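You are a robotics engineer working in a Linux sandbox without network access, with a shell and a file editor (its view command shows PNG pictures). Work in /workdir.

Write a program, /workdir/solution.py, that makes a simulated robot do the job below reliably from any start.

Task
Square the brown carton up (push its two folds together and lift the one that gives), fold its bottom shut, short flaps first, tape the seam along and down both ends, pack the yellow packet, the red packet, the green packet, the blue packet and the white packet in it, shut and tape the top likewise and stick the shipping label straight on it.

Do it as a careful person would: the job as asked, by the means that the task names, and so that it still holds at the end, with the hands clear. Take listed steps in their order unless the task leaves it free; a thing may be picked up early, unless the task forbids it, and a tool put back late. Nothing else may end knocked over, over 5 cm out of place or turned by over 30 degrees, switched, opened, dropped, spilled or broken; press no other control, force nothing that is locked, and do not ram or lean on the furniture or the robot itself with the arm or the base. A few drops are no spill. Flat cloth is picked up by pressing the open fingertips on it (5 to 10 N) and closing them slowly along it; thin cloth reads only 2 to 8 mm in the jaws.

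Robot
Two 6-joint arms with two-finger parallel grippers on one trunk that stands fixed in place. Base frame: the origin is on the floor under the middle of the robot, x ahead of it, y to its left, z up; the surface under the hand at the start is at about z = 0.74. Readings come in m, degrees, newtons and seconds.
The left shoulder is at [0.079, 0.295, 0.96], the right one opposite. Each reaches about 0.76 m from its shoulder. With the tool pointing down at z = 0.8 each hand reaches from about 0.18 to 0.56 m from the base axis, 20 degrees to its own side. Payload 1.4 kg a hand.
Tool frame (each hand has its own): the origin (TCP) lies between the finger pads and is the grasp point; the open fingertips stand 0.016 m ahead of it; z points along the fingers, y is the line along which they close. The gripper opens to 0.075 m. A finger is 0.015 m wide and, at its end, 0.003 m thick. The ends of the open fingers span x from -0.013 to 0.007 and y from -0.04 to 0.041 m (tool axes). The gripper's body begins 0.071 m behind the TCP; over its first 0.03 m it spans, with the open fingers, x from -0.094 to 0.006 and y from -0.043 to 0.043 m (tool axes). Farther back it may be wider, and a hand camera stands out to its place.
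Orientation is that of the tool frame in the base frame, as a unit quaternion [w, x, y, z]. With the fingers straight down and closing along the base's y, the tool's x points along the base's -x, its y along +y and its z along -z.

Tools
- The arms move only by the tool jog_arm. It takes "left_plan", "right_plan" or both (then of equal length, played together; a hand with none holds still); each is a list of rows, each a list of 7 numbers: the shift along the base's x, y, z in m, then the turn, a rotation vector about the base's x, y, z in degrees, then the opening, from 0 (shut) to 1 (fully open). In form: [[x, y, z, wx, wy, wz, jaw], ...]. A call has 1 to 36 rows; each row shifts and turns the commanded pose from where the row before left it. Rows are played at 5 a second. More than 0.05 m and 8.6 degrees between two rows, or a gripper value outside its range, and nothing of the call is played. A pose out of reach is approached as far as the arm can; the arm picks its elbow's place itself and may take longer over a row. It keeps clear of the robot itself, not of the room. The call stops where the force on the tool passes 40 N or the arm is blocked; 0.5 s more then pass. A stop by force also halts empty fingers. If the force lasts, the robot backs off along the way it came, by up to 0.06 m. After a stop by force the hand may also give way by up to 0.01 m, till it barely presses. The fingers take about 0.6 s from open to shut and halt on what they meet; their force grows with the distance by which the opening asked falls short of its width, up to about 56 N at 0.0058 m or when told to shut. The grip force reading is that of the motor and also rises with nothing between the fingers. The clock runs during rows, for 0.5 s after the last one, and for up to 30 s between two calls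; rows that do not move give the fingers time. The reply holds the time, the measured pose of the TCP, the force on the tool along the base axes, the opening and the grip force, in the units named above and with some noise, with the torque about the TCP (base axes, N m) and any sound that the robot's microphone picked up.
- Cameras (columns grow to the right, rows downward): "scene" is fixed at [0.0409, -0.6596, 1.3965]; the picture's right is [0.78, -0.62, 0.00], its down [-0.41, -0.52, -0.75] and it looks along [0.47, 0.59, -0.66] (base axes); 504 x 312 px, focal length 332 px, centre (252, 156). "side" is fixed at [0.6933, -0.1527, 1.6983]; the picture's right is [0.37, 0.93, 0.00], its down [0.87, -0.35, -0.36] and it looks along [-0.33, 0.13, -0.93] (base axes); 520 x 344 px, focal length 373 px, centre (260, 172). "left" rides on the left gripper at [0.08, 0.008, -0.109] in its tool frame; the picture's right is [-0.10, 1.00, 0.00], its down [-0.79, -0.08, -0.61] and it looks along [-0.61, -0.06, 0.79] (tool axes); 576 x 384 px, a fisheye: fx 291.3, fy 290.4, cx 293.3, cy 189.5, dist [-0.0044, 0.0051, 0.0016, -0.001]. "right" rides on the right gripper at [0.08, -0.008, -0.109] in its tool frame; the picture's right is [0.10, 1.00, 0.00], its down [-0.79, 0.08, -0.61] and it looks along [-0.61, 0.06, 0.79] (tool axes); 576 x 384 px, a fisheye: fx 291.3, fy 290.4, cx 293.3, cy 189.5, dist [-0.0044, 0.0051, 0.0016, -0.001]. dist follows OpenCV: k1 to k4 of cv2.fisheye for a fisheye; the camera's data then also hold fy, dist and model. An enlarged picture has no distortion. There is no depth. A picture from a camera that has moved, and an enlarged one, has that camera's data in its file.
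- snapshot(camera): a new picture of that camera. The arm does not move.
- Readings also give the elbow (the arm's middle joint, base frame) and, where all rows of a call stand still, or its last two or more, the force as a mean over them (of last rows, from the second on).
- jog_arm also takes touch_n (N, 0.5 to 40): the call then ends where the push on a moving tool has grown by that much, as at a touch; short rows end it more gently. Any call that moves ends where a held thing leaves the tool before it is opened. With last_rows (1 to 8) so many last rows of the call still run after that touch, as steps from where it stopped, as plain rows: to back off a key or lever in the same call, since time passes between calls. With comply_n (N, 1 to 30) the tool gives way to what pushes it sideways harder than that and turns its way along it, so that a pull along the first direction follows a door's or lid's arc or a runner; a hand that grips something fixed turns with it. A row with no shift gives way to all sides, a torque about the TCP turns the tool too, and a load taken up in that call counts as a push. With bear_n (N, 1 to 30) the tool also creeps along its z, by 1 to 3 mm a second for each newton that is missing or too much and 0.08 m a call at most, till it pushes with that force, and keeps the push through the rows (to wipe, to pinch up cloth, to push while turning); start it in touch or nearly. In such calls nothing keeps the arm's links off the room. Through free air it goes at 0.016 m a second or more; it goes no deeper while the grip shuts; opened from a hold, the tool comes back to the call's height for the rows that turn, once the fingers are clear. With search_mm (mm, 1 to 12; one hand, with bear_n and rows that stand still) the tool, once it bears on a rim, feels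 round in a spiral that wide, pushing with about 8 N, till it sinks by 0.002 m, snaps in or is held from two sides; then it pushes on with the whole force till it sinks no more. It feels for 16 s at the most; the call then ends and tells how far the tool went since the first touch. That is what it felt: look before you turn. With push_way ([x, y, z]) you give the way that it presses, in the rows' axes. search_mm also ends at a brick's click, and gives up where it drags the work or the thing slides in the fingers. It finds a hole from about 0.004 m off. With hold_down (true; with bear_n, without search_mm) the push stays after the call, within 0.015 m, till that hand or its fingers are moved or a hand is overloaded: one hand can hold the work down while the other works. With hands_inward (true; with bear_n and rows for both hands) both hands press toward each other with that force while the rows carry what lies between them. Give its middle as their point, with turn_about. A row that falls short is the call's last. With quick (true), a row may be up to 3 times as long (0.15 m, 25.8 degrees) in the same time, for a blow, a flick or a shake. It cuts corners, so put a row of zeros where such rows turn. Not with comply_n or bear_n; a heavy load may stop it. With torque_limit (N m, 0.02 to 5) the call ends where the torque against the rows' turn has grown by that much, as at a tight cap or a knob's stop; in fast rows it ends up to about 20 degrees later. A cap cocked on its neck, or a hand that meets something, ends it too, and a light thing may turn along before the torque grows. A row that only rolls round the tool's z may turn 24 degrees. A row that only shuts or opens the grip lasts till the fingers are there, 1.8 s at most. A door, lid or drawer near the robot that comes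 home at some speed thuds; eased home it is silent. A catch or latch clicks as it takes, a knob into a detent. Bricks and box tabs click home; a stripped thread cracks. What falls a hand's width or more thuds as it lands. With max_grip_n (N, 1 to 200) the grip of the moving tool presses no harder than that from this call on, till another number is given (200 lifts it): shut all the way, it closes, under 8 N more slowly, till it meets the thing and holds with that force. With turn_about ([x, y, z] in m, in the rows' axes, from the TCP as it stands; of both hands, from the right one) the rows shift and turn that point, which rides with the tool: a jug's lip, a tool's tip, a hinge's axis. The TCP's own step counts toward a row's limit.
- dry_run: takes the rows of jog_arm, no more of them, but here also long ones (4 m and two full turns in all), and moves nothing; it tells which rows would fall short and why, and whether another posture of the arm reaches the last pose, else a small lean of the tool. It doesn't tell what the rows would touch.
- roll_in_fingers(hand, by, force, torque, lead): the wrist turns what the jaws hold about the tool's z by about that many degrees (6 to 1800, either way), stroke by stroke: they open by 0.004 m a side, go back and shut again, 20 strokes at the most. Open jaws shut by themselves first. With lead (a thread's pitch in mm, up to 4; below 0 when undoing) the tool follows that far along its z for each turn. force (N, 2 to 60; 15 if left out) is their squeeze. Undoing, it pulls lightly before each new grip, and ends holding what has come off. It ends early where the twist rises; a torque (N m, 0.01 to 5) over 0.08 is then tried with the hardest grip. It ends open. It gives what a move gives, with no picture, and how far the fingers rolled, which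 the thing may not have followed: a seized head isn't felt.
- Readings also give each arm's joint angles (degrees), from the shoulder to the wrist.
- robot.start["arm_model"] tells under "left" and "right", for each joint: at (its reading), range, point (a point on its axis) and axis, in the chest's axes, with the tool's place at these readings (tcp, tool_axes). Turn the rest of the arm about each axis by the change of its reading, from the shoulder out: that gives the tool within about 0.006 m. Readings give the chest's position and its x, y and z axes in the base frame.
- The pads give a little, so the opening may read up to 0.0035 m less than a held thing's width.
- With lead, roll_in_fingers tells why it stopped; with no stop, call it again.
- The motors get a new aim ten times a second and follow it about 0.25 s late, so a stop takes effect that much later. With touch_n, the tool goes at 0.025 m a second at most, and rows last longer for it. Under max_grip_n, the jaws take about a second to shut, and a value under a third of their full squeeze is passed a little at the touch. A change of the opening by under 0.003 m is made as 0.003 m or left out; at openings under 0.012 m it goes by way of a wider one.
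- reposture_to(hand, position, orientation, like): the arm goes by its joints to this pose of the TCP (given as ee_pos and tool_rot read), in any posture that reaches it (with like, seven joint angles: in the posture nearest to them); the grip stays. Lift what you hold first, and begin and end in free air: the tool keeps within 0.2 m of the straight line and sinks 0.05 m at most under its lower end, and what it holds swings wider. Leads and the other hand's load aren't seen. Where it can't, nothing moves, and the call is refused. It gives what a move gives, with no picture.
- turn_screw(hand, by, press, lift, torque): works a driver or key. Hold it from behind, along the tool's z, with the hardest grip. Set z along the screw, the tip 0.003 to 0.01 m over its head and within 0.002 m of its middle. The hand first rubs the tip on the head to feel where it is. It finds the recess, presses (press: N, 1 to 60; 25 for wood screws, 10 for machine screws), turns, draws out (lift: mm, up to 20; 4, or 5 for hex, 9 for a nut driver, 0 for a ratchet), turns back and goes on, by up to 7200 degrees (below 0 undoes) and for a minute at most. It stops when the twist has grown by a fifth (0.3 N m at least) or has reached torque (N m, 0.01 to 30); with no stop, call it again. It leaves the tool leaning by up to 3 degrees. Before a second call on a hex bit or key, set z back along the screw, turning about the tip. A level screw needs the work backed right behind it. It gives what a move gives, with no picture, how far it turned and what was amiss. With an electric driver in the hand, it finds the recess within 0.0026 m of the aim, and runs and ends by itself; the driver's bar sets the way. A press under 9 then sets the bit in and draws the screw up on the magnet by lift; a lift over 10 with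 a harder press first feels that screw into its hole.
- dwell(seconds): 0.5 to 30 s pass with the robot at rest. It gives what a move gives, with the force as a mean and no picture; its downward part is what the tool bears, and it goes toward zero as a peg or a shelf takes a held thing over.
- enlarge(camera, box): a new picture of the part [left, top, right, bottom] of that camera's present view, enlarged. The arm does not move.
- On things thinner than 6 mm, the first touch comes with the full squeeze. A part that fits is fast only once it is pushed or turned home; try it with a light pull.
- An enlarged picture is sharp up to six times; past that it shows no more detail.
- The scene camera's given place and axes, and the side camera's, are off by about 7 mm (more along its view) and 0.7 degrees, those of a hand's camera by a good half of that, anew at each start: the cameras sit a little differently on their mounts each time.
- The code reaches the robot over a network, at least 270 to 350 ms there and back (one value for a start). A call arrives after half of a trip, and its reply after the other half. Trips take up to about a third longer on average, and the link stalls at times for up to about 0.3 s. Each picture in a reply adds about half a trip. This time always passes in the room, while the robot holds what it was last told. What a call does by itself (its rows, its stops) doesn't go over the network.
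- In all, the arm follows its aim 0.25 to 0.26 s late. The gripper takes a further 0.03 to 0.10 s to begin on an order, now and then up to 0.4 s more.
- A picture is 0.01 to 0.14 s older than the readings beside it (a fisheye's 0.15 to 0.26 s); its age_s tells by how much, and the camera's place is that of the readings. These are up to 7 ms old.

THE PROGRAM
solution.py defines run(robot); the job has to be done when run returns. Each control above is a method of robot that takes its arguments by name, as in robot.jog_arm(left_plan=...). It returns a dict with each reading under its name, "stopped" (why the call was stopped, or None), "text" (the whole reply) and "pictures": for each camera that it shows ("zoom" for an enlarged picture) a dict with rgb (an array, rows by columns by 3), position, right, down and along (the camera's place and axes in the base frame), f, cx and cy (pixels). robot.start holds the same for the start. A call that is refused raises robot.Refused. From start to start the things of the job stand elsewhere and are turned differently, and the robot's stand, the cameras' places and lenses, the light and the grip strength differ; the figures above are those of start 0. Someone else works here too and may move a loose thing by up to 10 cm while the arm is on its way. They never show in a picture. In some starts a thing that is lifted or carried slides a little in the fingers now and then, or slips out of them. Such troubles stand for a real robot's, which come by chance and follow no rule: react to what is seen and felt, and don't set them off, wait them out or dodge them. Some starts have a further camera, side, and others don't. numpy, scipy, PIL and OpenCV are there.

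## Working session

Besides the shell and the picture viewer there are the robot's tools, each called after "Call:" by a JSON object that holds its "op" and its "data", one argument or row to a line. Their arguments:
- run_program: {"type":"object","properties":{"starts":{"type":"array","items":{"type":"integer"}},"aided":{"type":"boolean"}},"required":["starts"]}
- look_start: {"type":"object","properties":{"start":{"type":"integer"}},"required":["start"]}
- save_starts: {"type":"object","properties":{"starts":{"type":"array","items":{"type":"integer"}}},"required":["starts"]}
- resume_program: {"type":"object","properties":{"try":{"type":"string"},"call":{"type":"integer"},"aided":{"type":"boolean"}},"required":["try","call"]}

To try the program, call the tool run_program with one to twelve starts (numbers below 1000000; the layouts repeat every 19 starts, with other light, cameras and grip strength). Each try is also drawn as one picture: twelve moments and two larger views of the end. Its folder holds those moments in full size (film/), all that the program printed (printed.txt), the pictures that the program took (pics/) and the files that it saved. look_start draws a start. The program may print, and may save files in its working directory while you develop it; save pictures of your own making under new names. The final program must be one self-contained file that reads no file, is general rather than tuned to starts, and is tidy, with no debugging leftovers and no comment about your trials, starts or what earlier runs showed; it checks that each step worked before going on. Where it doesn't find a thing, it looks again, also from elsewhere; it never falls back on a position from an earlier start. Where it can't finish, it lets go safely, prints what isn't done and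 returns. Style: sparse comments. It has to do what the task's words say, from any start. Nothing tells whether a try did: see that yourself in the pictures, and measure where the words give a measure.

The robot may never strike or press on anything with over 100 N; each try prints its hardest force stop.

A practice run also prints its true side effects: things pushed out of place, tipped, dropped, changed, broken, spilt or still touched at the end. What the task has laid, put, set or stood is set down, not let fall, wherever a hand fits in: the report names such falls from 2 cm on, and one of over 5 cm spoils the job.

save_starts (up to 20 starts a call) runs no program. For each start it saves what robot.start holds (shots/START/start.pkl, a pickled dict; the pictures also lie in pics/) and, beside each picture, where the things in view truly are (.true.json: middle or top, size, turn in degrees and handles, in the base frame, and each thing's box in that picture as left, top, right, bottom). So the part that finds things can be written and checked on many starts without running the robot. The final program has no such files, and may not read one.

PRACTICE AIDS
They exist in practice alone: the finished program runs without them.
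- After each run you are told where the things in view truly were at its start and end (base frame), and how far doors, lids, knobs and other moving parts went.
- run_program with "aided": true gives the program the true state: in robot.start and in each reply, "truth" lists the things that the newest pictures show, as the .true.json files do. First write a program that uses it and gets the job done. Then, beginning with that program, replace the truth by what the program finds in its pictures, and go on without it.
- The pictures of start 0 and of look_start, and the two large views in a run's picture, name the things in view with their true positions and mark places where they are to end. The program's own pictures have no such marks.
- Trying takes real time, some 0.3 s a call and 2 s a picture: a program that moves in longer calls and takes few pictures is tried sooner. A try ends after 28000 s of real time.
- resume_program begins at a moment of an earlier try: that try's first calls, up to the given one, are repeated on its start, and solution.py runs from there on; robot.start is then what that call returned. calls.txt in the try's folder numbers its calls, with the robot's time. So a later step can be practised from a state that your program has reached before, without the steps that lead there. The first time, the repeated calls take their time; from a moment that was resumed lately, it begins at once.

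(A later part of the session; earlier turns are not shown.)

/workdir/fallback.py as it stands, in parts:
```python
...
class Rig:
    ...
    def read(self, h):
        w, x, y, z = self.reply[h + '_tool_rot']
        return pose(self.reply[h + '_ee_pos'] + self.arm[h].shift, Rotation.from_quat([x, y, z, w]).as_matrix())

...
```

View /tmp/a.jpg

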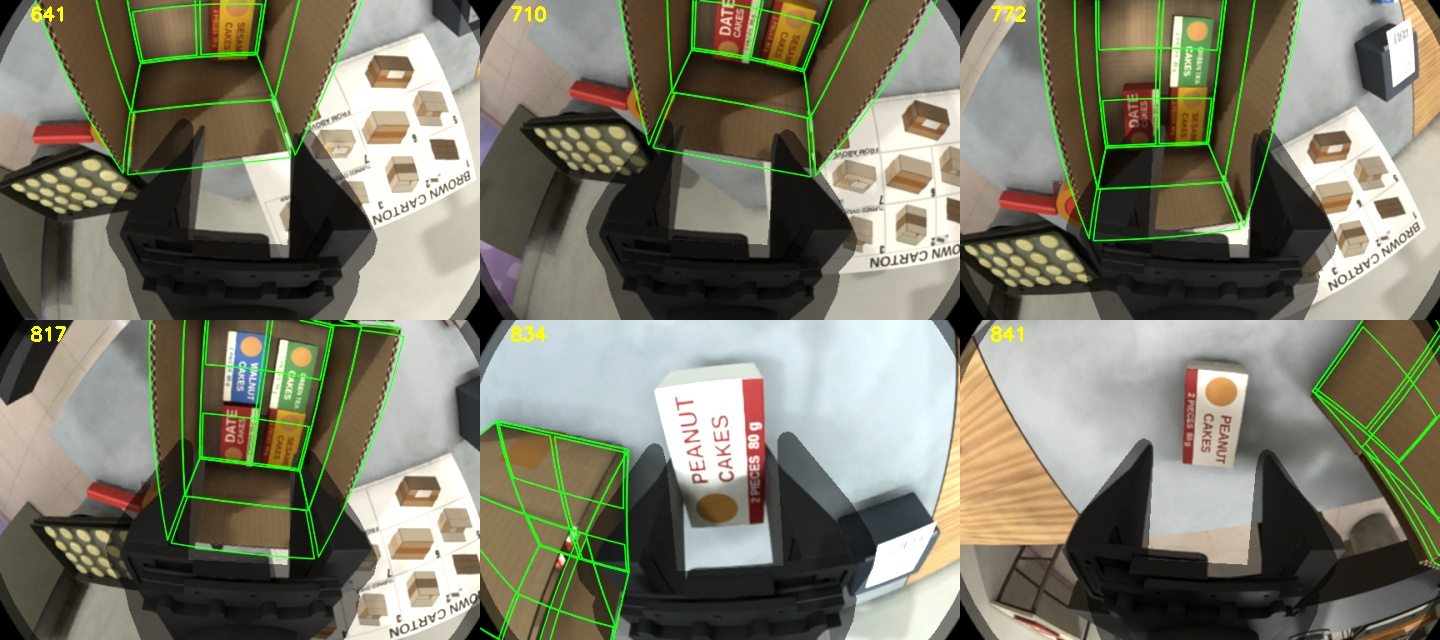

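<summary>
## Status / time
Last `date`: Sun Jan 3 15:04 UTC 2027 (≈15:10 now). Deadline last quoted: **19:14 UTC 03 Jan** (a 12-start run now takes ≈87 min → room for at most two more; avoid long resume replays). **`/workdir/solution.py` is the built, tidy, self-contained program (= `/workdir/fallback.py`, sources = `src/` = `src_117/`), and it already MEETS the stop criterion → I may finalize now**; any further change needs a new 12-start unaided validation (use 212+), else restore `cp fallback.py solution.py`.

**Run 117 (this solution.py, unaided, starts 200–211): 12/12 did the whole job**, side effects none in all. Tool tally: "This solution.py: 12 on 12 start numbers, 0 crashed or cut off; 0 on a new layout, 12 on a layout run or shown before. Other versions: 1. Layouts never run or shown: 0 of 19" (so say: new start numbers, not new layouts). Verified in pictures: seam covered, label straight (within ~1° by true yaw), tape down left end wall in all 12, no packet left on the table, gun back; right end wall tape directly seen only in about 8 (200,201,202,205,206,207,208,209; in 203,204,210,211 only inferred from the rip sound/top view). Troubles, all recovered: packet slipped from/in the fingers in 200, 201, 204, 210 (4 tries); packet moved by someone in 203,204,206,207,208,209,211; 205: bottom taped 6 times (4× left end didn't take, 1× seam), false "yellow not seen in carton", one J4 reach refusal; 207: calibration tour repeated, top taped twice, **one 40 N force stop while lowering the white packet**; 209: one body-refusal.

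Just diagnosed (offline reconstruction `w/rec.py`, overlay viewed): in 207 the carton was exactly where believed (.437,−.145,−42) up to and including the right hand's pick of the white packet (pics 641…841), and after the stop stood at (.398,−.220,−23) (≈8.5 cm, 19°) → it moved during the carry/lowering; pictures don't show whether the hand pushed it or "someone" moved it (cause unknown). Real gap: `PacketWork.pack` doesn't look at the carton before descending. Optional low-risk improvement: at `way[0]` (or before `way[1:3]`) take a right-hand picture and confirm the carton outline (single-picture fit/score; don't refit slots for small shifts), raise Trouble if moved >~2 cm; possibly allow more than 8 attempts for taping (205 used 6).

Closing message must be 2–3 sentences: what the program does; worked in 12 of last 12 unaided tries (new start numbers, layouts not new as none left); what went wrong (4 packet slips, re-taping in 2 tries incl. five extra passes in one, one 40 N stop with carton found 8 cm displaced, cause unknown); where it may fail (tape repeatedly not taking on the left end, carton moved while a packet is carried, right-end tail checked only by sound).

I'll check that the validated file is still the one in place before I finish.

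```bash
cd /workdir; cmp solution.py fallback.py && echo same; wc solution.py; python3 -c "import ast;ast.parse(open('solution.py').read());print('ok')"; grep -n "open(\|np.load\|pickle\|imwrite\|\.save(\|truth" solution.py | head -20; grep -n "#" solution.py | head -80
```

```text
same
  2548  15303 125541 solution.py
ok
1562:    def push_open(self, ways):
1603:                self.push_open(ways)
30:# ---------------------------------------------------------------- geometry
170:# ---------------------------------------------------------------- kinematics
340:# ---------------------------------------------------------------- motion
605:# ---------------------------------------------------------------- cameras
810:# ---------------------------------------------------------------- shapes
925:# ---------------------------------------------------------------- finding things
1122:# ---------------------------------------------------------------- the room
1414:# ---------------------------------------------------------------- working the carton
1415:# In the carton's frame x runs along the seam to the right, y away from the robot.
1876:# ---------------------------------------------------------------- packets
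1878:SLOTS = {  # along and across the carton, roll; the pitch of the tool and where it holds the packet
2113:# ---------------------------------------------------------------- tape
2122:STROKES = {  # the roller along the seam and above the rim, the gun's lean, the forces on the end wall and on the top
2304:# ---------------------------------------------------------------- label
2403:# ---------------------------------------------------------------- the job
```

```bash
cd /workdir; grep -n "print(" solution.py | head -60; grep -n "^import\|^from\|^class \|^def run" solution.py; sed -n '/^class Job/,$p' solution.py | head -260
```

```text
2400:            print(f'The label lies {askew:.0f} degrees askew.')
2537:                print(f'{what}: {trouble}')
2546:            print('Not done:', ', '.join(what for what, *_ in steps[k:]))
2:import itertools
3:import math
4:import re
5:from contextlib import suppress
6:from dataclasses import dataclass, replace
8:import cv2
9:import numpy as np
10:from scipy.optimize import minimize
11:from scipy.sparse.csgraph import dijkstra
12:from scipy.spatial.transform import Rotation
21:class Trouble(Exception):
158:class Box:
218:class Arm:
346:class Press:
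354:class Load:
361:class Rig:
616:class Picture:
677:class Eyes:
863:class Carton:
936:class Colours:
989:class Window:
1143:class Room:
1434:class Squaring:
1535:class CartonWork:
1908:class PacketWork:
2140:class TapeWork:
2323:class LabelWork:
2406:class Job:
2541:def run(robot):
class Job:
    def __init__(self, robot):
        self.rig = Rig(robot)
        self.room = Room(self.rig)
        self.carton, self.packets, self.tape, self.label = (
            work(self.rig, self.room) for work in (CartonWork, PacketWork, TapeWork, LabelWork))
        self.spot, self.tours, self.sealed = None, 0, False

    def steps(self):
        packing = [(f'packing the {colour} packet', self.pack, colour) for colour in COLOURS]
        return [('looking round', self.look_round), ('laying the tape gun ready', self.ready_gun), ('making room', self.make_room),
                ('squaring the carton', self.carton.square), ('standing it up', self.stand_up),
                ('folding the bottom', self.fold), ('taping the bottom', self.seal),
                ('turning it over', self.flip), ('standing it on its bottom', self.stand_up), *packing,
                ('folding the top', self.fold), ('taping the top', self.seal),
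                ('sticking the label on', self.stick_label), ('putting the tape gun back', self.tape.turn_back),
                ('clearing the hands', self.let_go)]

    def look_round(self):
        room = self.room
        pictures, self.tours = room.tour(4 * (self.tours > 0)), self.tours + 1
        room.eyes.calibrate(pictures)
        room.survey(pictures)

    def hand_sweep(self, h):
        """The spheres that this hand will pass through in squaring the carton."""
        work, flat, loose = self.carton, self.room.carton, ('gun', *COLOURS)
        place = work.best_place(lambda c: work.squaring_ease(c, loose), flat, (flat.yaw, -80, -90), 'square the carton', loose)
        path = np.array(work.squaring(h, place, loose)[1].path())
        return self.rig.arm[h].balls(self.rig.arm[h].ik(path)[0], hand_balls(0)).reshape(-1, 4)

    def ready_gun(self):
        self.rig.park('left')
        self.tape.turn_ready(self.hand_sweep('right'))

    def make_room(self):
        room = self.room
        y = np.clip(apply(room.where['gun'], ROLL)[1] + 0.25, -0.175, -0.15)
        self.spot = Carton(np.interp(room.edge, (0.15, 0.31), (0.39, 0.42)), y, -41, standing=True)
        sweep = self.hand_sweep('left')
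        sweep = sweep[sweep[:, 2] - sweep[:, 3] < TABLE + 0.06]

        def in_the_way(places, size):
            rim = apply(places, traced(rectangle(-0.5, 0.5, -0.5, 0.5, 0.5), 4) * size)
            under_hand = gap(np.concatenate([rim, 0 * rim[..., :1]], -1), sweep) < 0.012
            return under_hand | ((rim[..., 1] < y + 0.175) & (rim[..., 0] < self.spot.x + 0.23)).any(-1)

        self.packets.clear_away(in_the_way)

    def stand_up(self):
        self.carton.stand_up(self.spot)

    def flip(self):
        self.spot = replace(self.spot, x=0.435)
        self.carton.flip(replace(self.spot, x=0.42, yaw=-75))

    def fold(self):
        room, tape = self.room, self.tape

        def ease(carton):
            return min(tape.ease(carton), self.carton.ease(carton)) if apart(carton, self.spot) < 0.06 else -1

        self.sealed = False
        if room.carton.floored:
            room.see_carton()
        if room.carton.near < 20:
            self.carton.fold_ends()
        self.carton.place_for(ease, self.spot, (-35, -40, -45), 'tape it')
        gun = room.where['gun']
        if tape.reach(gun, TAPING) < 3 or box_gap(carried(gun, GUN_BALLS), room.carton.boxes()) < 0.03:
            tape.bring(tape.rest)
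        self.carton.fold_sides()

    def seal(self):
        if min(self.room.carton.near, self.room.carton.far) < 80 or 'left' in self.rig.idle:
            self.fold()
        self.tape.tape()
        self.sealed = True

    def pack(self, colour):
        self.packets.pack(colour)

    def stick_label(self):
        label = self.label
        place = label.on_carton()
        if place is None:
            label.find()
            self.carton.place_for(lambda carton: label.best_way(carton)[0], self.room.carton, (-40, -55, -70, -85), 'take the label')
            label.lay()
            place = label.on_carton()
        require(place is not None, 'the label is not on the carton')
        label.press_on(place)

    def let_go(self):
        """Draws the hands back from what they touch, sets down what they carry and parks them."""
        rig, room = self.rig, self.room
        if room.carton and room.carton.near > 80 and not self.sealed:
            room.guesses = [replace(room.carton, near=51, far=51), room.carton]
            rig.things['carton'] = room.carton.boxes() + room.guesses[0].boxes()
        if self.tape.grasp is not None:
            self.tape.lift()
        for h in HANDS:
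            if not rig.load[h].weight:
                rig.withdraw(h)
        if self.packets.held:
            self.packets.free_hand()
        if self.tape.grasp is not None:
            self.tape.free_hand()
        for h in sorted(HANDS, key=lambda h: -rig.tool(h)[2, 3]):
            rig.park(h)

    def recover(self):
        room = self.room
        self.let_go()
        if room.carton and self.spot:
            guess = (room.guesses or [room.carton])[0]
            flaps = guess.standing and (guess.near < 80 or not self.sealed)
            loose = {'shear': not guess.floored and guess.ends < 45, 'ends': flaps and guess.near < 20, 'near': flaps, 'far': flaps}
            room.see_carton(HANDS, [name for name in loose if loose[name]])
        for name in sorted(room.missing):
            room.hunt(name)

    def attempt(self, what, step, *args, mend=None):
        """Does a step; after trouble, takes stock and tries again."""
        for turn in range(8):
            try:
                if turn:
                    (mend or self.recover)()
                step(*args)
                return True
            except Trouble as trouble:
                print(f'{what}: {trouble}')
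        return False


def run(robot):
    job = Job(robot)
    steps = job.steps()
    for k, step in enumerate(steps):
        if not job.attempt(*step):
            print('Not done:', ', '.join(what for what, *_ in steps[k:]))
            job.attempt('letting go', job.let_go, mend=job.let_go)
            return
```

The file is unchanged. In four tries I only inferred the right-hand tape tail, so I'll look for it in their pictures.

```bash
cd /workdir; cat w/chk.py; cat w/chk4.py; cat w/rec.py; cat w/chk2.py; ls -d */ | head -30
```

```text
import sys,glob,json,cv2,numpy as np,os
sys.path.insert(0,'/workdir/src')
from job import *
END={200:(.461,-.179,-40),201:(.455,-.177,-41),202:(.462,-.181,-41),203:(.453,-.184,-41),204:(.471,-.2,-44),205:(.433,-.266,-43),206:(.457,-.186,-41),207:(.48,-.182,-35),208:(.465,-.18,-44),209:(.46,-.193,-42),210:(.459,-.192,-42),211:(.458,-.166,-41)}
def pics(d):
    out=[]
    for f in glob.glob(d+'/pics/*.json'):
        b=os.path.basename(f)[:-5]
        if '.' in b: continue
        n,cam=b.split('_',1); out.append((int(n),cam,f[:-5]))
    return sorted(out)
def load(cam,f):
    j=json.load(open(f+'.json')); j['rgb']=cv2.imread(f+'.png')[...,::-1]; return Picture(cam,j)
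if __name__=='__main__':
    d='/workdir/runs/117_start200'; P=pics(d); print(len(P),P[-12:]); print(open(P[-1][2]+'.json').read()[:600]); print(cv2.imread(sorted(glob.glob(d+'/film/*'))[-1]).shape)
from chk import *
def sheet(S,a,b,name,cols=5,cams=HANDS):
    d='/workdir/runs/117_start%d'%S; ims=[]; last=None
    for n,c,f in pics(d):
        if a<=n<=b and c in cams:
            p=np.array(json.load(open(f+'.json'))['position'])
            if last is not None and norm(p-last)<.004: continue
            last=p; im=cv2.resize(cv2.imread(f+'.png'),(288,192),interpolation=cv2.INTER_AREA); cv2.putText(im,'%d %s'%(n,c),(20,14),0,.5,(0,255,255),1); ims.append(im)
    while len(ims)%cols: ims.append(0*ims[0])
    cv2.imwrite(name,np.vstack([np.hstack(ims[k:k+cols]) for k in range(0,len(ims),cols)]),[1,90])
if __name__=='__main__': sheet(*map(int,sys.argv[1:4]),'/tmp/a.jpg')
from t110 import *
import chk
class Rec:
    def __init__(s,S,tour,run=117):
        F=Fake(0); F.start=pickle.load(open('/workdir/shots/%d/start.pkl'%S,'rb')); s.J=Job(F); s.R=s.J.room; s.rig=s.J.rig
        s.P={n:(c,f) for n,c,f in chk.pics('/workdir/runs/%d_start%d'%(run,S))}
        P=[s.pic(n) for n in tour]
        try: s.R.eyes.calibrate(P)
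        finally: print('agree',s.R.eyes.agreeing.astype(int),{h:(s.rig.arm[h].offset.round(1),(1000*s.rig.arm[h].shift).round(),(1000*(s.R.eyes.mount[h]-s.R.eyes.drawn[h])[:3,3]).round()) for h in HANDS})
        s.R.hunt=lambda n:None; s.R.survey(P)
    def pic(s,n,jaw=STROKE):
        p=chk.load(*s.P[n]); h=p.name; o=OTHER[h]; E=s.R.eyes; A=s.rig.arm
        p.state={h:(A[h].ik(shifted(p.T@inv(E.drawn[h]),A[h].shift))[0],jaw,NO_BALLS),o:(A[o].ik(PARK[o])[0],STROKE,NO_BALLS)}; E.locate(p); return p
if __name__=='__main__':
    try: Rec(207,[12,23,27,38,49,59,70,81,90,101,105,116,119,123,126,130])
    except Trouble as e: print(e)
    r=Rec(207,[145,155,159,169,179,189,198,208,216,219,223,233,242,245,249,252]); R=r.R
    for c in COLOURS: r.rig.things.pop(c,None)
    g=Carton(.44,-.175,-41,standing=True,floored=True)
    for ns in((614,617),(870,879,888,895),(947,950)):
        print(ns,R.fit_carton([r.pic(n) for n in ns],[g],(),.06),real.cs(R.carton))
        if ns[0]==614: c0=R.carton
    ims=[]
    for n in(641,710,772,817,834,841):
        im=cv2.resize(real.overlay(r.pic(n),c0.shape()),(480,320),interpolation=cv2.INTER_AREA); im=np.clip(im*1.4,0,255).astype(np.uint8); cv2.putText(im,str(n),(30,20),0,.6,(0,255,255),2); ims.append(im)
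    cv2.imwrite('/tmp/a.jpg',np.vstack([np.hstack(ims[:3]),np.hstack(ims[3:])])); pickle.dump(c0,open('/tmp/c0.pkl','wb'))
from chk import *
def rect(p,o,u,v,W,H):
    s,t=np.meshgrid(np.linspace(-1,1,W),np.linspace(-1,1,H)); uv=p.project(o+s[...,None]*u+t[...,None]*v).astype(np.float32)
    im=cv2.remap(p.rgb,uv[...,0],uv[...,1],cv2.INTER_CUBIC).astype(np.float32); m=np.median(im[H//3:2*H//3,W//3:2*W//3].max(-1))
    return np.clip(im*min(170/max(m,1),3),0,255).astype(np.uint8)
rows=[]
for S,(x,y,yaw) in END.items():
    d='/workdir/runs/117_start%d'%S; P=pics(d); last=P[-1][0]; C=placed(x,y,.792,yaw); ax,ay=C[:3,0],C[:3,1]
    L=[(n,load(c,f)) for n,c,f in P if n>last-130 and c in HANDS]
    # only pictures after the top was taped: from the last right-hand picture that holds the gun on
    held=[n for n,p in L if p.name=='right' and abs(apply(inv(C),p.T[:3,3])[1])<.25 and p.T[2,2]>-.45 and p.T[2,3]>.9 and n<last-45]
    L=[(n,p) for n,p in L if n>max(held,default=last-95)]
    row=[]
    for nrm,o,u,v in((-ax,C[:3,3]-.124*ax,-.115*ay,-.075*Z),(ax,C[:3,3]+.124*ax,.115*ay,-.075*Z),(Z,C[:3,3]+.05*Z,.16*ax,-.11*ay)):
        def w(p):
            e=p.T[:3,3]-o; return (unit(e)@nrm)/norm(e)**.5*p.inside(p.project(np.array([o+v,o-v,o]))).mean()**3
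        cand=L[-6:] if nrm is Z else L
        n,p=max(cand,key=lambda t:w(t[1])); im=rect(p,o,u,v,200,135); cv2.putText(im,'%d #%d'%(S,n),(2,12),0,.4,(255,255,0),1); row.append(im)
    rows.append(np.hstack(row))
cv2.imwrite('/tmp/a.png',np.hstack([np.vstack(rows[:6]),np.vstack(rows[6:])])[...,::-1])
F=[cv2.resize(cv2.imread(sorted(glob.glob('/workdir/runs/117_start%d/film/*'%S))[-1]),(480,300),interpolation=cv2.INTER_AREA) for S in END]
cv2.imwrite('/tmp/b.jpg',np.vstack([np.hstack(F[k:k+3]) for k in range(0,12,3)]),[1,92])
old/
pics/
runs/
shots/
src/
src_106/
src_114/
src_117/
start0/
states/
w/
```

```bash
cd /workdir; sed -n 1876,2402p solution.py
```

```text
# ---------------------------------------------------------------- packets

SLOTS = {  # along and across the carton, roll; the pitch of the tool and where it holds the packet
    'yellow': (0.06, 0.031, 12, 20, 0.024), 'red': (0.06, -0.031, -7, 20, 0.024),
    'green': (-0.042, 0.031, 12, -3, -0.024), 'blue': (-0.042, -0.031, -5, -3, -0.024), 'white': (0.005, 0, 0, 2, 0)}


def approach(T):
    return np.stack([T, hover(T, 0.03)], -3)


def packet_grasp(size, flip=0, pitch=0, along=0.0, deep=0.009, side=0, twist=0):
    return placed(0, 0, 0, flip + twist) @ pose((along, 0, size[2] / 2 - deep), tool(-Z - X * tan(pitch) - Y * tan(side), X))


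def packet_load(size, grasp):
    """The packet, and the room that it takes if it slips and swings down."""
    radius = size.min() / 2
    middles = grid(*[np.linspace(radius - s / 2, s / 2 - radius, math.ceil(s / radius) - 1) for s in size])
    swung = [*grasp[:3, 3] - 2 * abs(grasp[0, 3]) * Z, 0.028]
    return Load(carried(inv(grasp), np.vstack([np.pad(middles, ((0, 0), (0, 1)), constant_values=radius), swung])), 0.8, inv(grasp)[:3, 3])


def lowering(size, held, swung=False):
    """The tool's way down to a packet's place. One that has swung is stood on its far edge and tipped down."""
    if not swung or abs(held[0, 3]) < 0.008:
        return np.array([hover(held, d) for d in (0.05, 0.025, 0)])
    side = np.sign(held[0, 3])
    arc = [pose(apply(about(size * (-side / 2, 0, -0.5), -side * Y, up), held[:3, 3]), held[:3, :3]) for up in (70, 55, 40, 25, 10, 0)]
    return np.array([shifted(arc[0], Z * 0.025), *arc])


class PacketWork:
    def __init__(self, rig, room):
        self.rig, self.room = rig, room
        self.held = self.as_taken = None

    def grasps(self, h, colour, awkward=True):
        """Ways in which this hand can take the packet, the best first: (as it is approached, as it is then held)."""
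        size, n = self.room.size[colour], 3 + 2 * awkward
        ways = grid((0, 180), (0, 15, -15, 30, -30, 42, 48, 54)[:n + 3], size[0] * vec(0, 0.25, 0.125)[:2 + awkward],
                    (0.012, 0.009, 0.004), (0, 6, -6, 12, -12)[:n], (0, 12, -12, 21, -21)[:n])
        G = np.array([packet_grasp(size, *way) for way in ways])
        ease = self.rig.ease(h, approach(self.room.where[colour] @ G), floor=TABLE)
        bite = size[2] / 2 - apply(G, FINGERTIP)[:, 2] - size[1] / 2 * np.abs(G[:, 2, 1])
        cost = np.abs(ways) @ (0, 0.08, 100, 0, 0.4, 0.4) - np.minimum(ease, 9) - 700 * np.minimum(bite, 0.022)
        return [(G[k], packet_grasp(size, *ways[k, :4])) for k in np.argsort(cost) if ease[k] > 6.5 - n and bite[k] > 0.007]

    def gripped(self, h, colour):
        return -0.007 < self.rig.opening(h) - self.room.size[colour][1] < 0.018

    def print_in_fingers(self, play=np.eye(4)):
        h, colour, held = self.held
        top = grid(np.linspace(-0.36, 0.36, 30), np.linspace(-0.38, 0.38, 20), [0.5]) * self.room.size[colour]
        picture = self.room.eyes.take(h)
        return print_at(picture, apply(picture.T @ inv(self.room.eyes.mount[h]) @ play @ inv(held), top))

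    def check_hold(self):
        """The print has to show where it did when the packet was taken, but for a little play."""
        h, colour, _ = self.held
        steps = np.linspace(-0.006, 0.006, 7)
        play = np.array([pose((x, y, z), rot(Y, a)) for x, y, z, a in grid(steps, steps[2:5], steps[1:], range(-12, 13, 3))])
        require(self.gripped(h, colour) and (self.print_in_fingers(play) @ self.as_taken).max() > 0.42, f'the {colour} packet has slipped')

    def free_places(self, colour, region, z=TABLE):
        """Poses on the table at which the packet keeps clear of everything."""
        room, size = self.room, self.room.size[colour]
        x, y, yaw = grid(np.arange(room.edge + 0.04, 0.62, 0.025), np.arange(-0.3, room.wood + 0.11, 0.025), range(0, 360, 20)).T
        places = placed(x, y, z + size[2] / 2, yaw)[region(x, y)]
        rim = apply(places, traced(rectangle(-0.5, 0.5, -0.5, 0.5, 0), 3) * size)
        boxes = self.rig.boxes([colour] + ['carton'] * (z > TABLE))
        clear = np.min([box.distance(rim).min(-1) for box in boxes], 0)
        return places[(clear > 0.022) & (rim[..., 0].min(-1) > room.edge + 0.005)]

    def pick(self, h, colour, grasp, held):
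        rig, room = self.rig, self.room
        before = room.where[colour]

        def aim():
            now = room.where[colour]
            return now @ placed(0, 0, 0, 180 * (now[:3, 0] @ before[:3, 0] < 0)) @ grasp

        rig.park(OTHER[h])
        for height in (0.08, 0.045):
            rig.travel(h, hover(aim(), height), STROKE)
            if not room.check(h, colour):
                require(shift_between(before, room.where[colour]) < 0.02, f'the {colour} packet has moved')
                rig.travel(h, hover(aim()))
                break
        G, lags = aim(), []
        for height in (0.03, 0.012):
            rig.move(h, hover(G, height), step=0.015, hold=1)
            lags.append((rig.read(h) - rig.sent[h])[2, 3])
        if lags[1] - lags[0] > 0.005 and not room.still_there(colour, room.eyes.take(h), 0.008):
            room.missing.add(colour)
            raise Trouble(f'a finger came down on the {colour} packet')
        rig.move(h, G, step=0.015, hold=1)
        rig.grip(h, 0, 13, hold=6)
        if not self.gripped(h, colour):
            room.missing.add(colour)
            raise Trouble(f'the {colour} packet is not in the fingers')
        self.held, rig.load[h] = (h, colour, held), packet_load(room.size[colour], held)
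        del rig.things[colour]
        self.as_taken = self.print_in_fingers()
        rig.move(h, rig.arm[h].nearest(hover(G, 0.05), keep=2), step=0.02)

    def set_down(self, place, way, swung=False):
        rig, (h, colour, _) = self.rig, self.held
        way = shifted(place @ way, Z * 0.001)
        rig.travel(h, way[0])
        if not swung:
            self.check_hold()
        rig.move(h, [Press(T, -Z * 3 * swung) for T in way[1:]], step=0.012, hold=1)
        rig.grip(h, 0.072)
        self.held, rig.load[h] = None, Load()
        self.room.put(colour, place)
        rig.move(h, rig.arm[h].nearest(hover(way[-1], 0.06), keep=2))

    def free_hand(self):
        """Sets down the packet that is held, however it hangs, and notes that it has to be looked for."""
        rig, (h, colour, held) = self.rig, self.held
        place = rig.tool(h) @ inv(held)
        if self.gripped(h, colour):
            places, way = self.free_places(colour, lambda x, y: y > -0.1), lowering(self.room.size[colour], held, True)
            place = self.best_place(h, colour, way, places, norm(places[:, :2, 3] - place[:2, 3]))
            require(place is not None, f'there is no place to set the {colour} packet down')
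            self.set_down(place, way, True)
        self.held, rig.load[h] = None, Load()
        self.room.lose(colour, place[:3, 3])

    def best_place(self, h, colour, way, places, cost):
        ease = self.rig.ease(h, places[:, None] @ way, 0.072, [colour], floor=TABLE) if len(places) else np.zeros(0)
        return places[np.argmin(np.where(ease > 5, cost - 0.003 * np.minimum(ease, 15), 9))] if (ease > 5).any() else None

    def move(self, h, colour, places, cost, awkward=True):
        """Takes the packet to the cheapest of these places; False if this hand can't."""
        for grasp, held in self.grasps(h, colour, awkward)[:12]:
            place = self.best_place(h, colour, approach(held), places, cost)
            if place is not None:
                self.pick(h, colour, grasp, held)
                self.set_down(place, lowering(self.room.size[colour], held))
                return True
        return False

    def fetch(self, colour):
        """The right hand lays a packet from beyond the flat carton on it, for the left."""
        room, flat = self.room, self.room.carton.at(TABLE)
        if room.carton.shear < 80 or room.where[colour][0, 3] < room.carton.x + 0.1:
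            return False
        places = self.free_places(colour, lambda x, y: (np.abs(apply(inv(flat), np.c_[x, y, 0 * x])[:, :2]) < (0.15, 0.08)).all(1), TABLE + 0.012)
        return self.move('right', colour, places, norm(places[:, :2, 3] - (0.3, 0.1)))

    def draw_in(self, colour):
        """Drags a packet that is too far off to be taken."""
        top = apply(self.room.where[colour], Z * self.room.size[colour][2] / 2)
        ways = {h: (self.rig.arm[h].base - top) * (1, 1, 0) for h in HANDS}
        h = min(HANDS, key=lambda h: norm(ways[h]))
        require(norm(ways[h]) > 0.55, f'the {colour} packet cannot be moved')
        self.room.drag(h, colour, top, 0.06 * unit(ways[h]))

    def clear_away(self, in_the_way):
        """Moves packets to the left, out of the way and into the left hand's reach."""
        room = self.room
        for _ in range(12):
            stray = [c for c in COLOURS if in_the_way(room.where[c], room.size[c]) or not self.grasps('left', c, False)]
            if not stray:
                return
            for colour in stray:
                places = self.free_places(colour, lambda x, y: y > -0.05)
                places = places[~in_the_way(places, room.size[colour] + 0.02)]
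                xy = places[:, :2, 3]
                cost = norm(xy - room.where[colour][:2, 3]) - 0.5 * xy[:, 1] + np.maximum(xy - (0.5, room.wood + 0.05), 0) @ (1, 3)
                if self.move('left', colour, places, cost, False) or self.fetch(colour) or self.move('left', colour, places, cost):
                    break
            else:
                self.draw_in(max(stray, key=lambda c: room.where[c][0, 3]))
        raise Trouble('the packets cannot be cleared away')

    def slot(self, colour):
        """Where the packet goes in the carton, and how the right hand has to hold it for that."""
        (a, w, roll, pitch, along), size = SLOTS[colour], self.room.size[colour]
        below = max(self.room.size[c][2] for c in COLOURS[:4]) if colour == 'white' else 0
        z = FLOOR + below + (size[2] + size[1] * abs(sin(roll))) / 2
        return self.room.carton.at(z) @ pose((a, w, 0), rot(X, roll) @ rot(Z, 180)), (pitch, along * size[0] / PACKET[0], 0.008)

    def pack(self, colour):
        rig, room = self.rig, self.room
        style = self.slot(colour)[1]
        if room.carton.covers(room.where[colour][:3, 3]):
            del rig.things[colour]
            return

        def handy(places):
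            G = np.array([packet_grasp(room.size[colour], flip, *style) for flip in (0, 180)])
            return G, rig.ease('right', approach(places[..., None, :, :] @ G), 0.07, [colour], floor=TABLE)

        if handy(room.where[colour])[1].max() < 2.5:
            places = self.free_places(colour, lambda x, y: y < 0.2)
            ease = handy(places)[1].max(-1)
            places, ease = places[ease > 7], ease[ease > 7]
            if not self.move('left', colour, places, 0.3 * norm(places[:, :2, 3] - room.where[colour][:2, 3]) - 0.005 * np.minimum(ease, 20)):
                self.make_room(colour)
        G, ease = handy(room.where[colour])
        self.pick('right', colour, G[ease.argmax()], G[ease.argmax()])
        place = self.slot(colour)[0]
        D = place @ packet_grasp(room.size[colour], 0, *style)
        entry = shifted(D, -room.carton.at(0)[:3, 1] * SLOTS[colour][1] / 2)
        way = [rig.arm['right'].nearest(shifted(entry, Z * (z - entry[2, 3])), 0 * Z, 6) for z in (0.975, 0.91, max(0.85, D[2, 3] + 0.05))]
        way += [shifted(D, Z * 0.035)]
        rig.travel('right', way[0])
        rig.move('right', way[1:3], step=0.02)
        try:
            self.check_hold()
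        except Trouble:
            rig.move('right', way[1::-1], step=0.02)
            raise
        rig.move('right', [way[3], shifted(D, Z * 0.002)], step=0.012, hold=1)
        require(self.gripped('right', colour), f'the {colour} packet has slipped')
        rig.grip('right', room.size[colour][1] + 0.008)
        self.held, rig.load['right'] = None, Load()
        room.lose(colour, place[:3, 3])
        rig.move('right', way[::-1], step=0.025)
        require(coloured(room.eyes.take('right'), colour, place, room.size[colour]) > 0.25, f'the {colour} packet is not seen in the carton')
        room.missing.discard(colour)
        del rig.things[colour]

    def make_room(self, colour):
        """Moves the packet that lies nearest to where the hands meet to the far left."""
        room = self.room
        others = sorted((c for c in COLOURS if c != colour and c in self.rig.things), key=lambda c: norm(room.where[c][:2, 3] - (0.33, 0.03)))
        for other in others:
            places = self.free_places(other, lambda x, y: (y > 0.18) | (x > 0.5))
            if self.move('left', other, places, norm(places[:, :2, 3] - room.where[other][:2, 3])):
                break
        raise Trouble(f'there was no place to hand the {colour} packet over')


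# ---------------------------------------------------------------- tape

def gun_grasp(tilt, along, height, camera):
    return pose((along, -0.017, height), tool(vec(sin(tilt), 0, -cos(tilt)), camera))


TURNING, TAPING = gun_grasp(30, -0.052, -0.004, -X), gun_grasp(10, -0.042, -0.007, X)
GUN_GRASPS = (TURNING, TAPING, gun_grasp(45, -0.052, -0.004, -X), gun_grasp(30, -0.045, -0.005, X),
              gun_grasp(-17, -0.06, -0.002, X), gun_grasp(-12, -0.055, -0.004, -X))
STROKES = {  # the roller along the seam and above the rim, the gun's lean, the forces on the end wall and on the top
    'ready': [(0.18, 0.035, -3)],
    'right end': [(0.165, -0.052, -3), (0.14, -0.052, -3), *[(0.136, z, -3, 6.5) for z in (-0.052, -0.052, -0.01, -0.01)],
                  (0.137, -0.01, -3), (0.139, 0.016, -3)],
    'right half': [(0.118, 0.018, -2), (0.116, 0.013, 0, 0, 7), (0.116, 0.013, 0, 0, 7), (-0.01, 0.013, 0, 1, 7)],
    'left half': [*[(-0.01 - 0.1 * s, 0.013, 48 * s, 1, 7) for s in np.linspace(0, 1, 13)], (-0.125, 0.012, 48, 1, 3), (-0.142, 0.008, 48)],
    'corner': [(-0.146, -0.013, 48)] * 2,
    'wide corner': [(-0.154, -0.005, 48), (-0.154, -0.018, 48), (-0.154, -0.018, 48)],
    'left end': [(-0.136, z, 48, -5.5) for z in (-0.013, -0.013, -0.059, -0.059)],
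    'cut': [(-0.136, -0.057, lean, -5) for lean in (42, 36, 30, 24, 24)] + [(-0.15, -0.055, 30), (-0.17, -0.04, 30)],
    'away': [(-0.17, 0.04, 30), (-0.05, 0.06, 15), (0.1, 0.06, 0)]}
GUN_BALLS = np.array([(*p, 0.03) for p in [*circle(ROLL, 0.028, 6), (0.115, -0.03, 0), (0.128, -0.04, 0), (-0.085, -0.017, 0), (-0.13, -0.017, 0)]])


def gun_load(grasp):
    return Load(carried(inv(grasp), GUN_BALLS), 4.7, apply(inv(grasp), 0.02 * X))


class TapeWork:
    def __init__(self, rig, room):
        self.rig, self.room = rig, room
        self.home = self.rest = self.grasp = None
        self.misses = 0

    def take(self, grasp):
        rig, room = self.rig, self.room
        before = room.where['gun']
        rig.travel('right', shifted(before @ grasp, Z * 0.1), 0.055)
        if not room.check('right', 'gun'):
            require(self.reach(room.where['gun'], grasp) > 1, 'the tape gun has moved')
            rig.travel('right', shifted(room.where['gun'] @ grasp, Z * 0.08), 0.055)
        G = room.where['gun'] @ grasp
        rig.move('right', shifted(G, Z * 0.045), 0.055)
        rig.move('right', G, step=0.01, hold=1)
        rig.settle('right', G)
        width = rig.grip('right', 0, 200, hold=4)
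        require(0.015 < width < 0.03, 'the tape gun is not in the fingers')
        self.home = room.where['gun'] if self.home is None else self.home
        self.grasp, rig.load['right'] = grasp, gun_load(grasp)
        del rig.things['gun']
        if grasp is TAPING:
            self.grasp = pose(grasp[:3, 3], rotv(Y * logr((inv(room.where['gun']) @ rig.tool('right') @ inv(grasp))[:3, :3])) @ grasp[:3, :3])
            self.sight(lambda v: pose(Z * v / 1000))
        rig.move('right', shifted(G, Z * 0.025), step=0.01)

    def put(self, T):
        rig, G = self.rig, T @ self.grasp
        if norm((G - rig.tool('right'))[:3, 3]) > 0.13:
            rig.travel('right', shifted(G, Z * 0.06))
        rig.move('right', shifted(G, Z * 0.025), step=0.015, turn=5)
        rig.move('right', G, step=0.008, hold=1)
        self.grasp, rig.load['right'] = None, Load()
        rig.move('right', G, hold=1)
        rig.grip('right', 0.055)
        self.room.put('gun', T)
        rig.move('right', rig.arm['right'].nearest(shifted(G, Z * 0.09), keep=2))

    def lift(self):
        """Raises the gun till the roller is well above the carton."""
        rig = self.rig
        height = apply(rig.tool('right') @ inv(self.grasp), ROLLER)[2] - self.room.carton.rim()[2, 3]
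        if self.room.carton.near > 80 and -0.08 < height < 0.045:
            rig.move('right', rig.arm['right'].nearest(shifted(rig.tool('right'), Z * (0.05 - height))), step=0.015)

    def free_hand(self):
        """Lays the gun down, or notes that it has been lost."""
        rig = self.rig
        if 0.015 < rig.opening('right') < 0.03:
            self.put(self.rest)
        else:
            self.room.lose('gun', (rig.tool('right') @ inv(self.grasp))[:3, 3])
            self.grasp, rig.load['right'] = None, Load()

    def reach(self, T, grasp):
        return self.rig.ease('right', [shifted(T @ grasp, Z * up) for up in (0, 0.06)], 0.055, ['gun'])

    def bring(self, target):
        """Lays the gun at the target, in several goes if the wrist can't turn so far in one."""
        for _ in range(6):
            gun = self.room.where['gun']
            if norm((gun - target)[:2, 3]) < 0.012 and angle(gun, target) < 6:
                return
            if norm((gun - target)[:2, 3]) > 0.06 and max(self.reach(gun, grasp) for grasp in GUN_GRASPS) < 2:
                way = apply(target, ROLL) - apply(gun, ROLL)
                self.room.drag('right', 'gun', apply(gun, ROLL + Z * 0.027), way * min(1, 0.14 / norm(way)))
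                continue
            ways = [(grasp, blend(gun, target, s)) for s in (1, 0.7, 0.4) for grasp in GUN_GRASPS]
            grasp, T = first_that_fits(ways, lambda way: min(self.reach(gun, way[0]), self.reach(way[1], way[0])), 4, 'move the tape gun')
            self.take(grasp)
            self.put(T)
        raise Trouble('the tape gun cannot be brought to its place')

    def turn_ready(self, keep_off):
        """Turns the gun on the table so that it can be taken for taping, and clear of these spheres."""
        rig, room, gun = self.rig, self.room, self.room.where['gun']
        steps = grid((0, 0.03, -0.03, 0.06, -0.06, 0.1, -0.1), (0, -0.015, -0.03, -0.045, 0.03, 0.06, -0.09), range(-20, 90, 5))
        steps = steps[np.argsort(np.abs(steps) @ (600, 1000, 1))]
        places = [shifted(about(apply(gun, ROLL), Z, turn) @ gun, (dx, dy, 0)) for dx, dy, turn in steps]

        def ease(T):
            roll = apply(T, ROLL)
            if roll[1] < room.right_edge + 0.04 or roll[0] < room.edge + 0.08 or self.reach(T, TAPING) < 1:
                return -1
            return min(self.reach(T, TURNING), self.reach(T, TAPING), 1000 * box_gap(keep_off, room.parts('gun', T)) + 2,
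                       1000 * box_gap(carried(T, GUN_BALLS), rig.boxes(['gun'])) + 4)

        self.rest = first_that_fits(places, ease, 9, 'lay the tape gun ready')
        self.bring(self.rest)

    def turn_back(self):
        self.bring(self.home)

    def sight(self, motion=None):
        """Allows for where the gun sits in the fingers: along its handle, and drooping or else moved as given."""
        gun, pivot = self.rig.tool('right') @ inv(self.grasp), self.grasp[:3, 3]

        def slid(v):
            return (motion(v[0]) if motion else about(pivot, Y, v[0])) @ pose(X * v[1])

        v, quality = fit([self.room.eyes.take('right', False)], lambda v: moved(HUB_SHAPE, gun @ slid(v)), (0, 0), (3, 0.006))
        require(quality > GOOD, 'the tape gun is not in the fingers as it should be')
        self.grasp = inv(slid(v)) @ self.grasp
        require(angle(self.grasp, TAPING) < 12, 'the tape gun has slid in the fingers')

    def roller(self, carton, a, z, lean, push=0, press=0, aside=0):
        """The gun with its roller's middle at a, z; push is toward the carton's left end."""
        R, rim = rot(-Y, lean) @ np.column_stack([-Z, X, -Y]), carton.rim()
        G = rim @ pose(vec(a, aside - 0.001 * push, z) - R @ ROLLER, R)
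        return Press(G @ (TAPING if self.grasp is None else self.grasp), rim[:3, :3] @ vec(-push, 0, -press), apply(G, ROLLER))

    def steady(self, carton, z=0.0, force=0):
        T = carton.rim() @ tip(vec(-0.036, 0.065, z), tool(-Z + level(-70) * tan(27), level(-70)))
        leaned = self.rig.arm['left'].nearest(T, keep=4)
        return Press(leaned if angle(T, leaned) < 10 else T, -Z * force)

    def ease(self, carton):
        path = [self.roller(carton, *row) for row in sum(STROKES.values(), [])[::2]]
        return min(self.rig.ease('right', path, 0.022, ['carton', 'gun', *COLOURS], gun_load(TAPING).balls),
                   self.rig.ease('left', [self.steady(carton)], 0, ['carton']))

    def stroke(self, name, aside=0):
        """Plays a stroke and gives what was heard."""
        self.rig.heard.clear()
        step = {'right end': 0.005, 'left end': 0.005, 'away': 0.02, 'ready': 0.015}.get(name, 0.008)
        self.rig.move('right', [self.roller(self.room.carton, *row, aside=aside) for row in STROKES[name]], step=step, turn=4)
        return ' '.join(self.rig.heard)

    def tape(self):
        """Up the right end, along the seam and down the left end. The tape is heard to rip off the roll as it is laid."""
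        rig, room, carton = self.rig, self.room, self.room.carton
        self.take(TAPING)
        ready = self.roller(carton, *STROKES['ready'][0]).T
        rig.travel('right', ready)
        rig.weigh('right', ready)
        for aside in (0.003, 0.011, -0.005):
            self.sight()
            heard = self.stroke('right half', aside) if self.stroke('right end', aside).count('rip') > 1 else ''
            if 'rip' in heard and 'snap' not in heard:
                break
            self.lift()
            self.stroke('ready')
        else:
            raise Trouble('the tape does not take')
        rig.move('left', backed(rig.tool('left'), 0.04))
        rig.travel('left', self.steady(carton, 0.035).T, 0)
        rig.move('left', [self.steady(carton), self.steady(carton, 0, 10)], step=0.012, turn=3)
        self.sight()
        self.stroke('left half', aside)
        self.stroke('corner', aside)
        if apply(inv(carton.rim()) @ rig.tool('right') @ inv(self.grasp), ROLLER)[2] > -0.006:
            self.stroke('wide corner', aside)
        aside = aside / 2 + (0.0035, 0.008, -0.003)[self.misses % 3]
        tail, cut = self.stroke('left end', aside), self.stroke('cut', aside)
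        rips = tail.count('rip') * ('snap' in tail + cut)
        self.misses += rips < 2
        self.stroke('away')
        rig.move('left', [self.steady(carton), backed(self.steady(carton).T, 0.05)], step=0.02)
        self.put(self.rest)
        require(rips > 1 or rips and room.end_taped(), 'the tape does not take on the left end')
        require(room.seam_taped(), 'the tape does not cover the seam')


# ---------------------------------------------------------------- label

def label_grasp(y, z, pitch, twist):
    return pose((0, y, z), rot(X, -pitch) @ rot(Z, twist) @ tool(Y, -X))


def label_place(carton, across):
    return carton.rim() @ placed(0, across, 0, -90)


def laying(place, twist):
    return [place @ label_grasp(y, z, 25, twist) for y, z in ((-0.041, 0.09), (-0.044, 0.045), (-0.048, 0.02), (-0.083, 0.024), (-0.13, 0.07))]


def peeling(label, pitch, twist):
    return [label @ label_grasp(y, z, pitch, twist) for y, z in
            ((-0.11, 0.01), (-0.082, 0), (-0.052, 0), (-0.056, 0.015), (-0.06, 0.04), (-0.06, 0.09))]


class LabelWork:
    def __init__(self, rig, room):
        self.rig, self.room = rig, room
        self.across = None

    def find(self):
        room = self.room
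        if not room.again('label', room.look(['left'] * 2, room.parts('label', room.where['label'])[1].corners(), ignore=['label'])):
            room.hunt('label')

    def best_way(self, carton):
        """How easily the label gets on to a carton that stands there, and the way: pitch, twist, side of the seam."""
        rig, arm, ways = self.rig, self.rig.arm['left'], grid((14, 20, 26), (0, 15, -15, 30, -30), (-0.044, 0.044))
        peel = np.array([peeling(self.room.where['label'], pitch, twist) for pitch, twist, _ in ways])
        lay = np.array([laying(label_place(carton, across), twist) for _, twist, across in ways])
        ease = np.min([rig.ease('left', peel, 0.024, ['label', 'carton'], floor=TABLE), rig.ease('left', lay, 0.014, ['carton']),
                       1000 * box_gap(arm.balls(arm.ik(peel)[0], hand_balls(0.024)), carton.boxes()).min(-1)], 0)
        best = np.argmax(np.minimum(ease, 8) - np.abs(ways) @ (0.02, 0.02, 0))
        return ease[best], ways[best]

    def raised(self, by):
        return self.rig.arm['right'].nearest(shifted(self.rig.tool('right'), Z * by), keep=4)

    def dab(self, place, points):
        """Presses the label down at these points; the fingertip stays on the last."""
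        rig = self.rig
        for x, y in points:
            over = rig.arm['right'].nearest(tip(apply(place, (x, y, 0.04)), self.room.carton.rim()[:3, :3] @ leaning(-15)), keep=8)
            T = shifted(over, -Z * 0.04)
            for _ in range(2):
                with suppress(Trouble):
                    if norm((rig.tool('right') - T)[:3, 3]) > 0.1:
                        rig.travel('right', over, 0)
                    rig.move('right', [self.raised(0.015), shifted(T, Z * 0.015)], 0, step=0.02)
                    rig.move('right', [T, Press(T, -Z * 7)], step=0.008, hold=1)
                    break
            else:
                raise Trouble('the label cannot be pressed down')

    def lay(self):
        """The left hand peels the label off and holds it over the carton while the right tacks it down."""
        rig, room = self.rig, self.room
        pitch, twist, self.across = self.best_way(room.carton)[1]
        place = label_place(room.carton, self.across)
        peel, lay = peeling(room.where['label'], pitch, twist), laying(place, twist)
        rig.park('right')
        rig.travel('left', peel[0], 0.026)
        rig.move('left', peel[1:3], step=0.008, hold=1)
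        rig.grip('left', 0, 20, hold=6)
        rig.move('left', peel[3:], step=0.008)
        rig.load['left'] = Load(carried(inv(label_grasp(-0.052, 0, 0, twist)),
                                        np.array([(x, y, z, 0.02) for x in (-0.02, 0.02) for y, z in ((0, -0.008), (0.035, -0.022))])))
        rig.travel('left', lay[0])
        rig.load['left'] = Load()
        rig.move('left', lay[1:3], step=0.008, hold=1)
        try:
            self.dab(place, [(0, 0.04), (0, 0)])
        finally:
            rig.grip('left', 0.014, hold=4)
        rig.move('left', lay[3], step=0.005, hold=1)
        rig.move('left', lay[4], step=0.02)
        rig.move('right', self.raised(0.04))

    def on_carton(self):
        """Where the label lies on the carton, or None."""
        if self.across is None:
            return None
        place = label_place(self.room.see_carton(), self.across)
        v, quality = fit(self.room.views, lambda v: moved(LABEL_SHAPE[:1], place @ placed(v[0], v[1], 0, v[2])), (0, 0, 0), (0.01, 0.01, 5))
        return place @ placed(v[0], v[1], 0, v[2]) if quality > GOOD else None

    def press_on(self, place):
        self.rig.park('left')
        self.dab(place, [(0, -0.04), (0.026, -0.044), (0.026, 0), (0.026, 0.044), (-0.026, 0.044), (-0.026, 0), (-0.026, -0.044)])
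        self.rig.move('right', self.raised(0.04))
        askew = angle(place, label_place(self.room.carton, 0))
        if askew > 8:
            print(f'The label lies {askew:.0f} degrees askew.')
```

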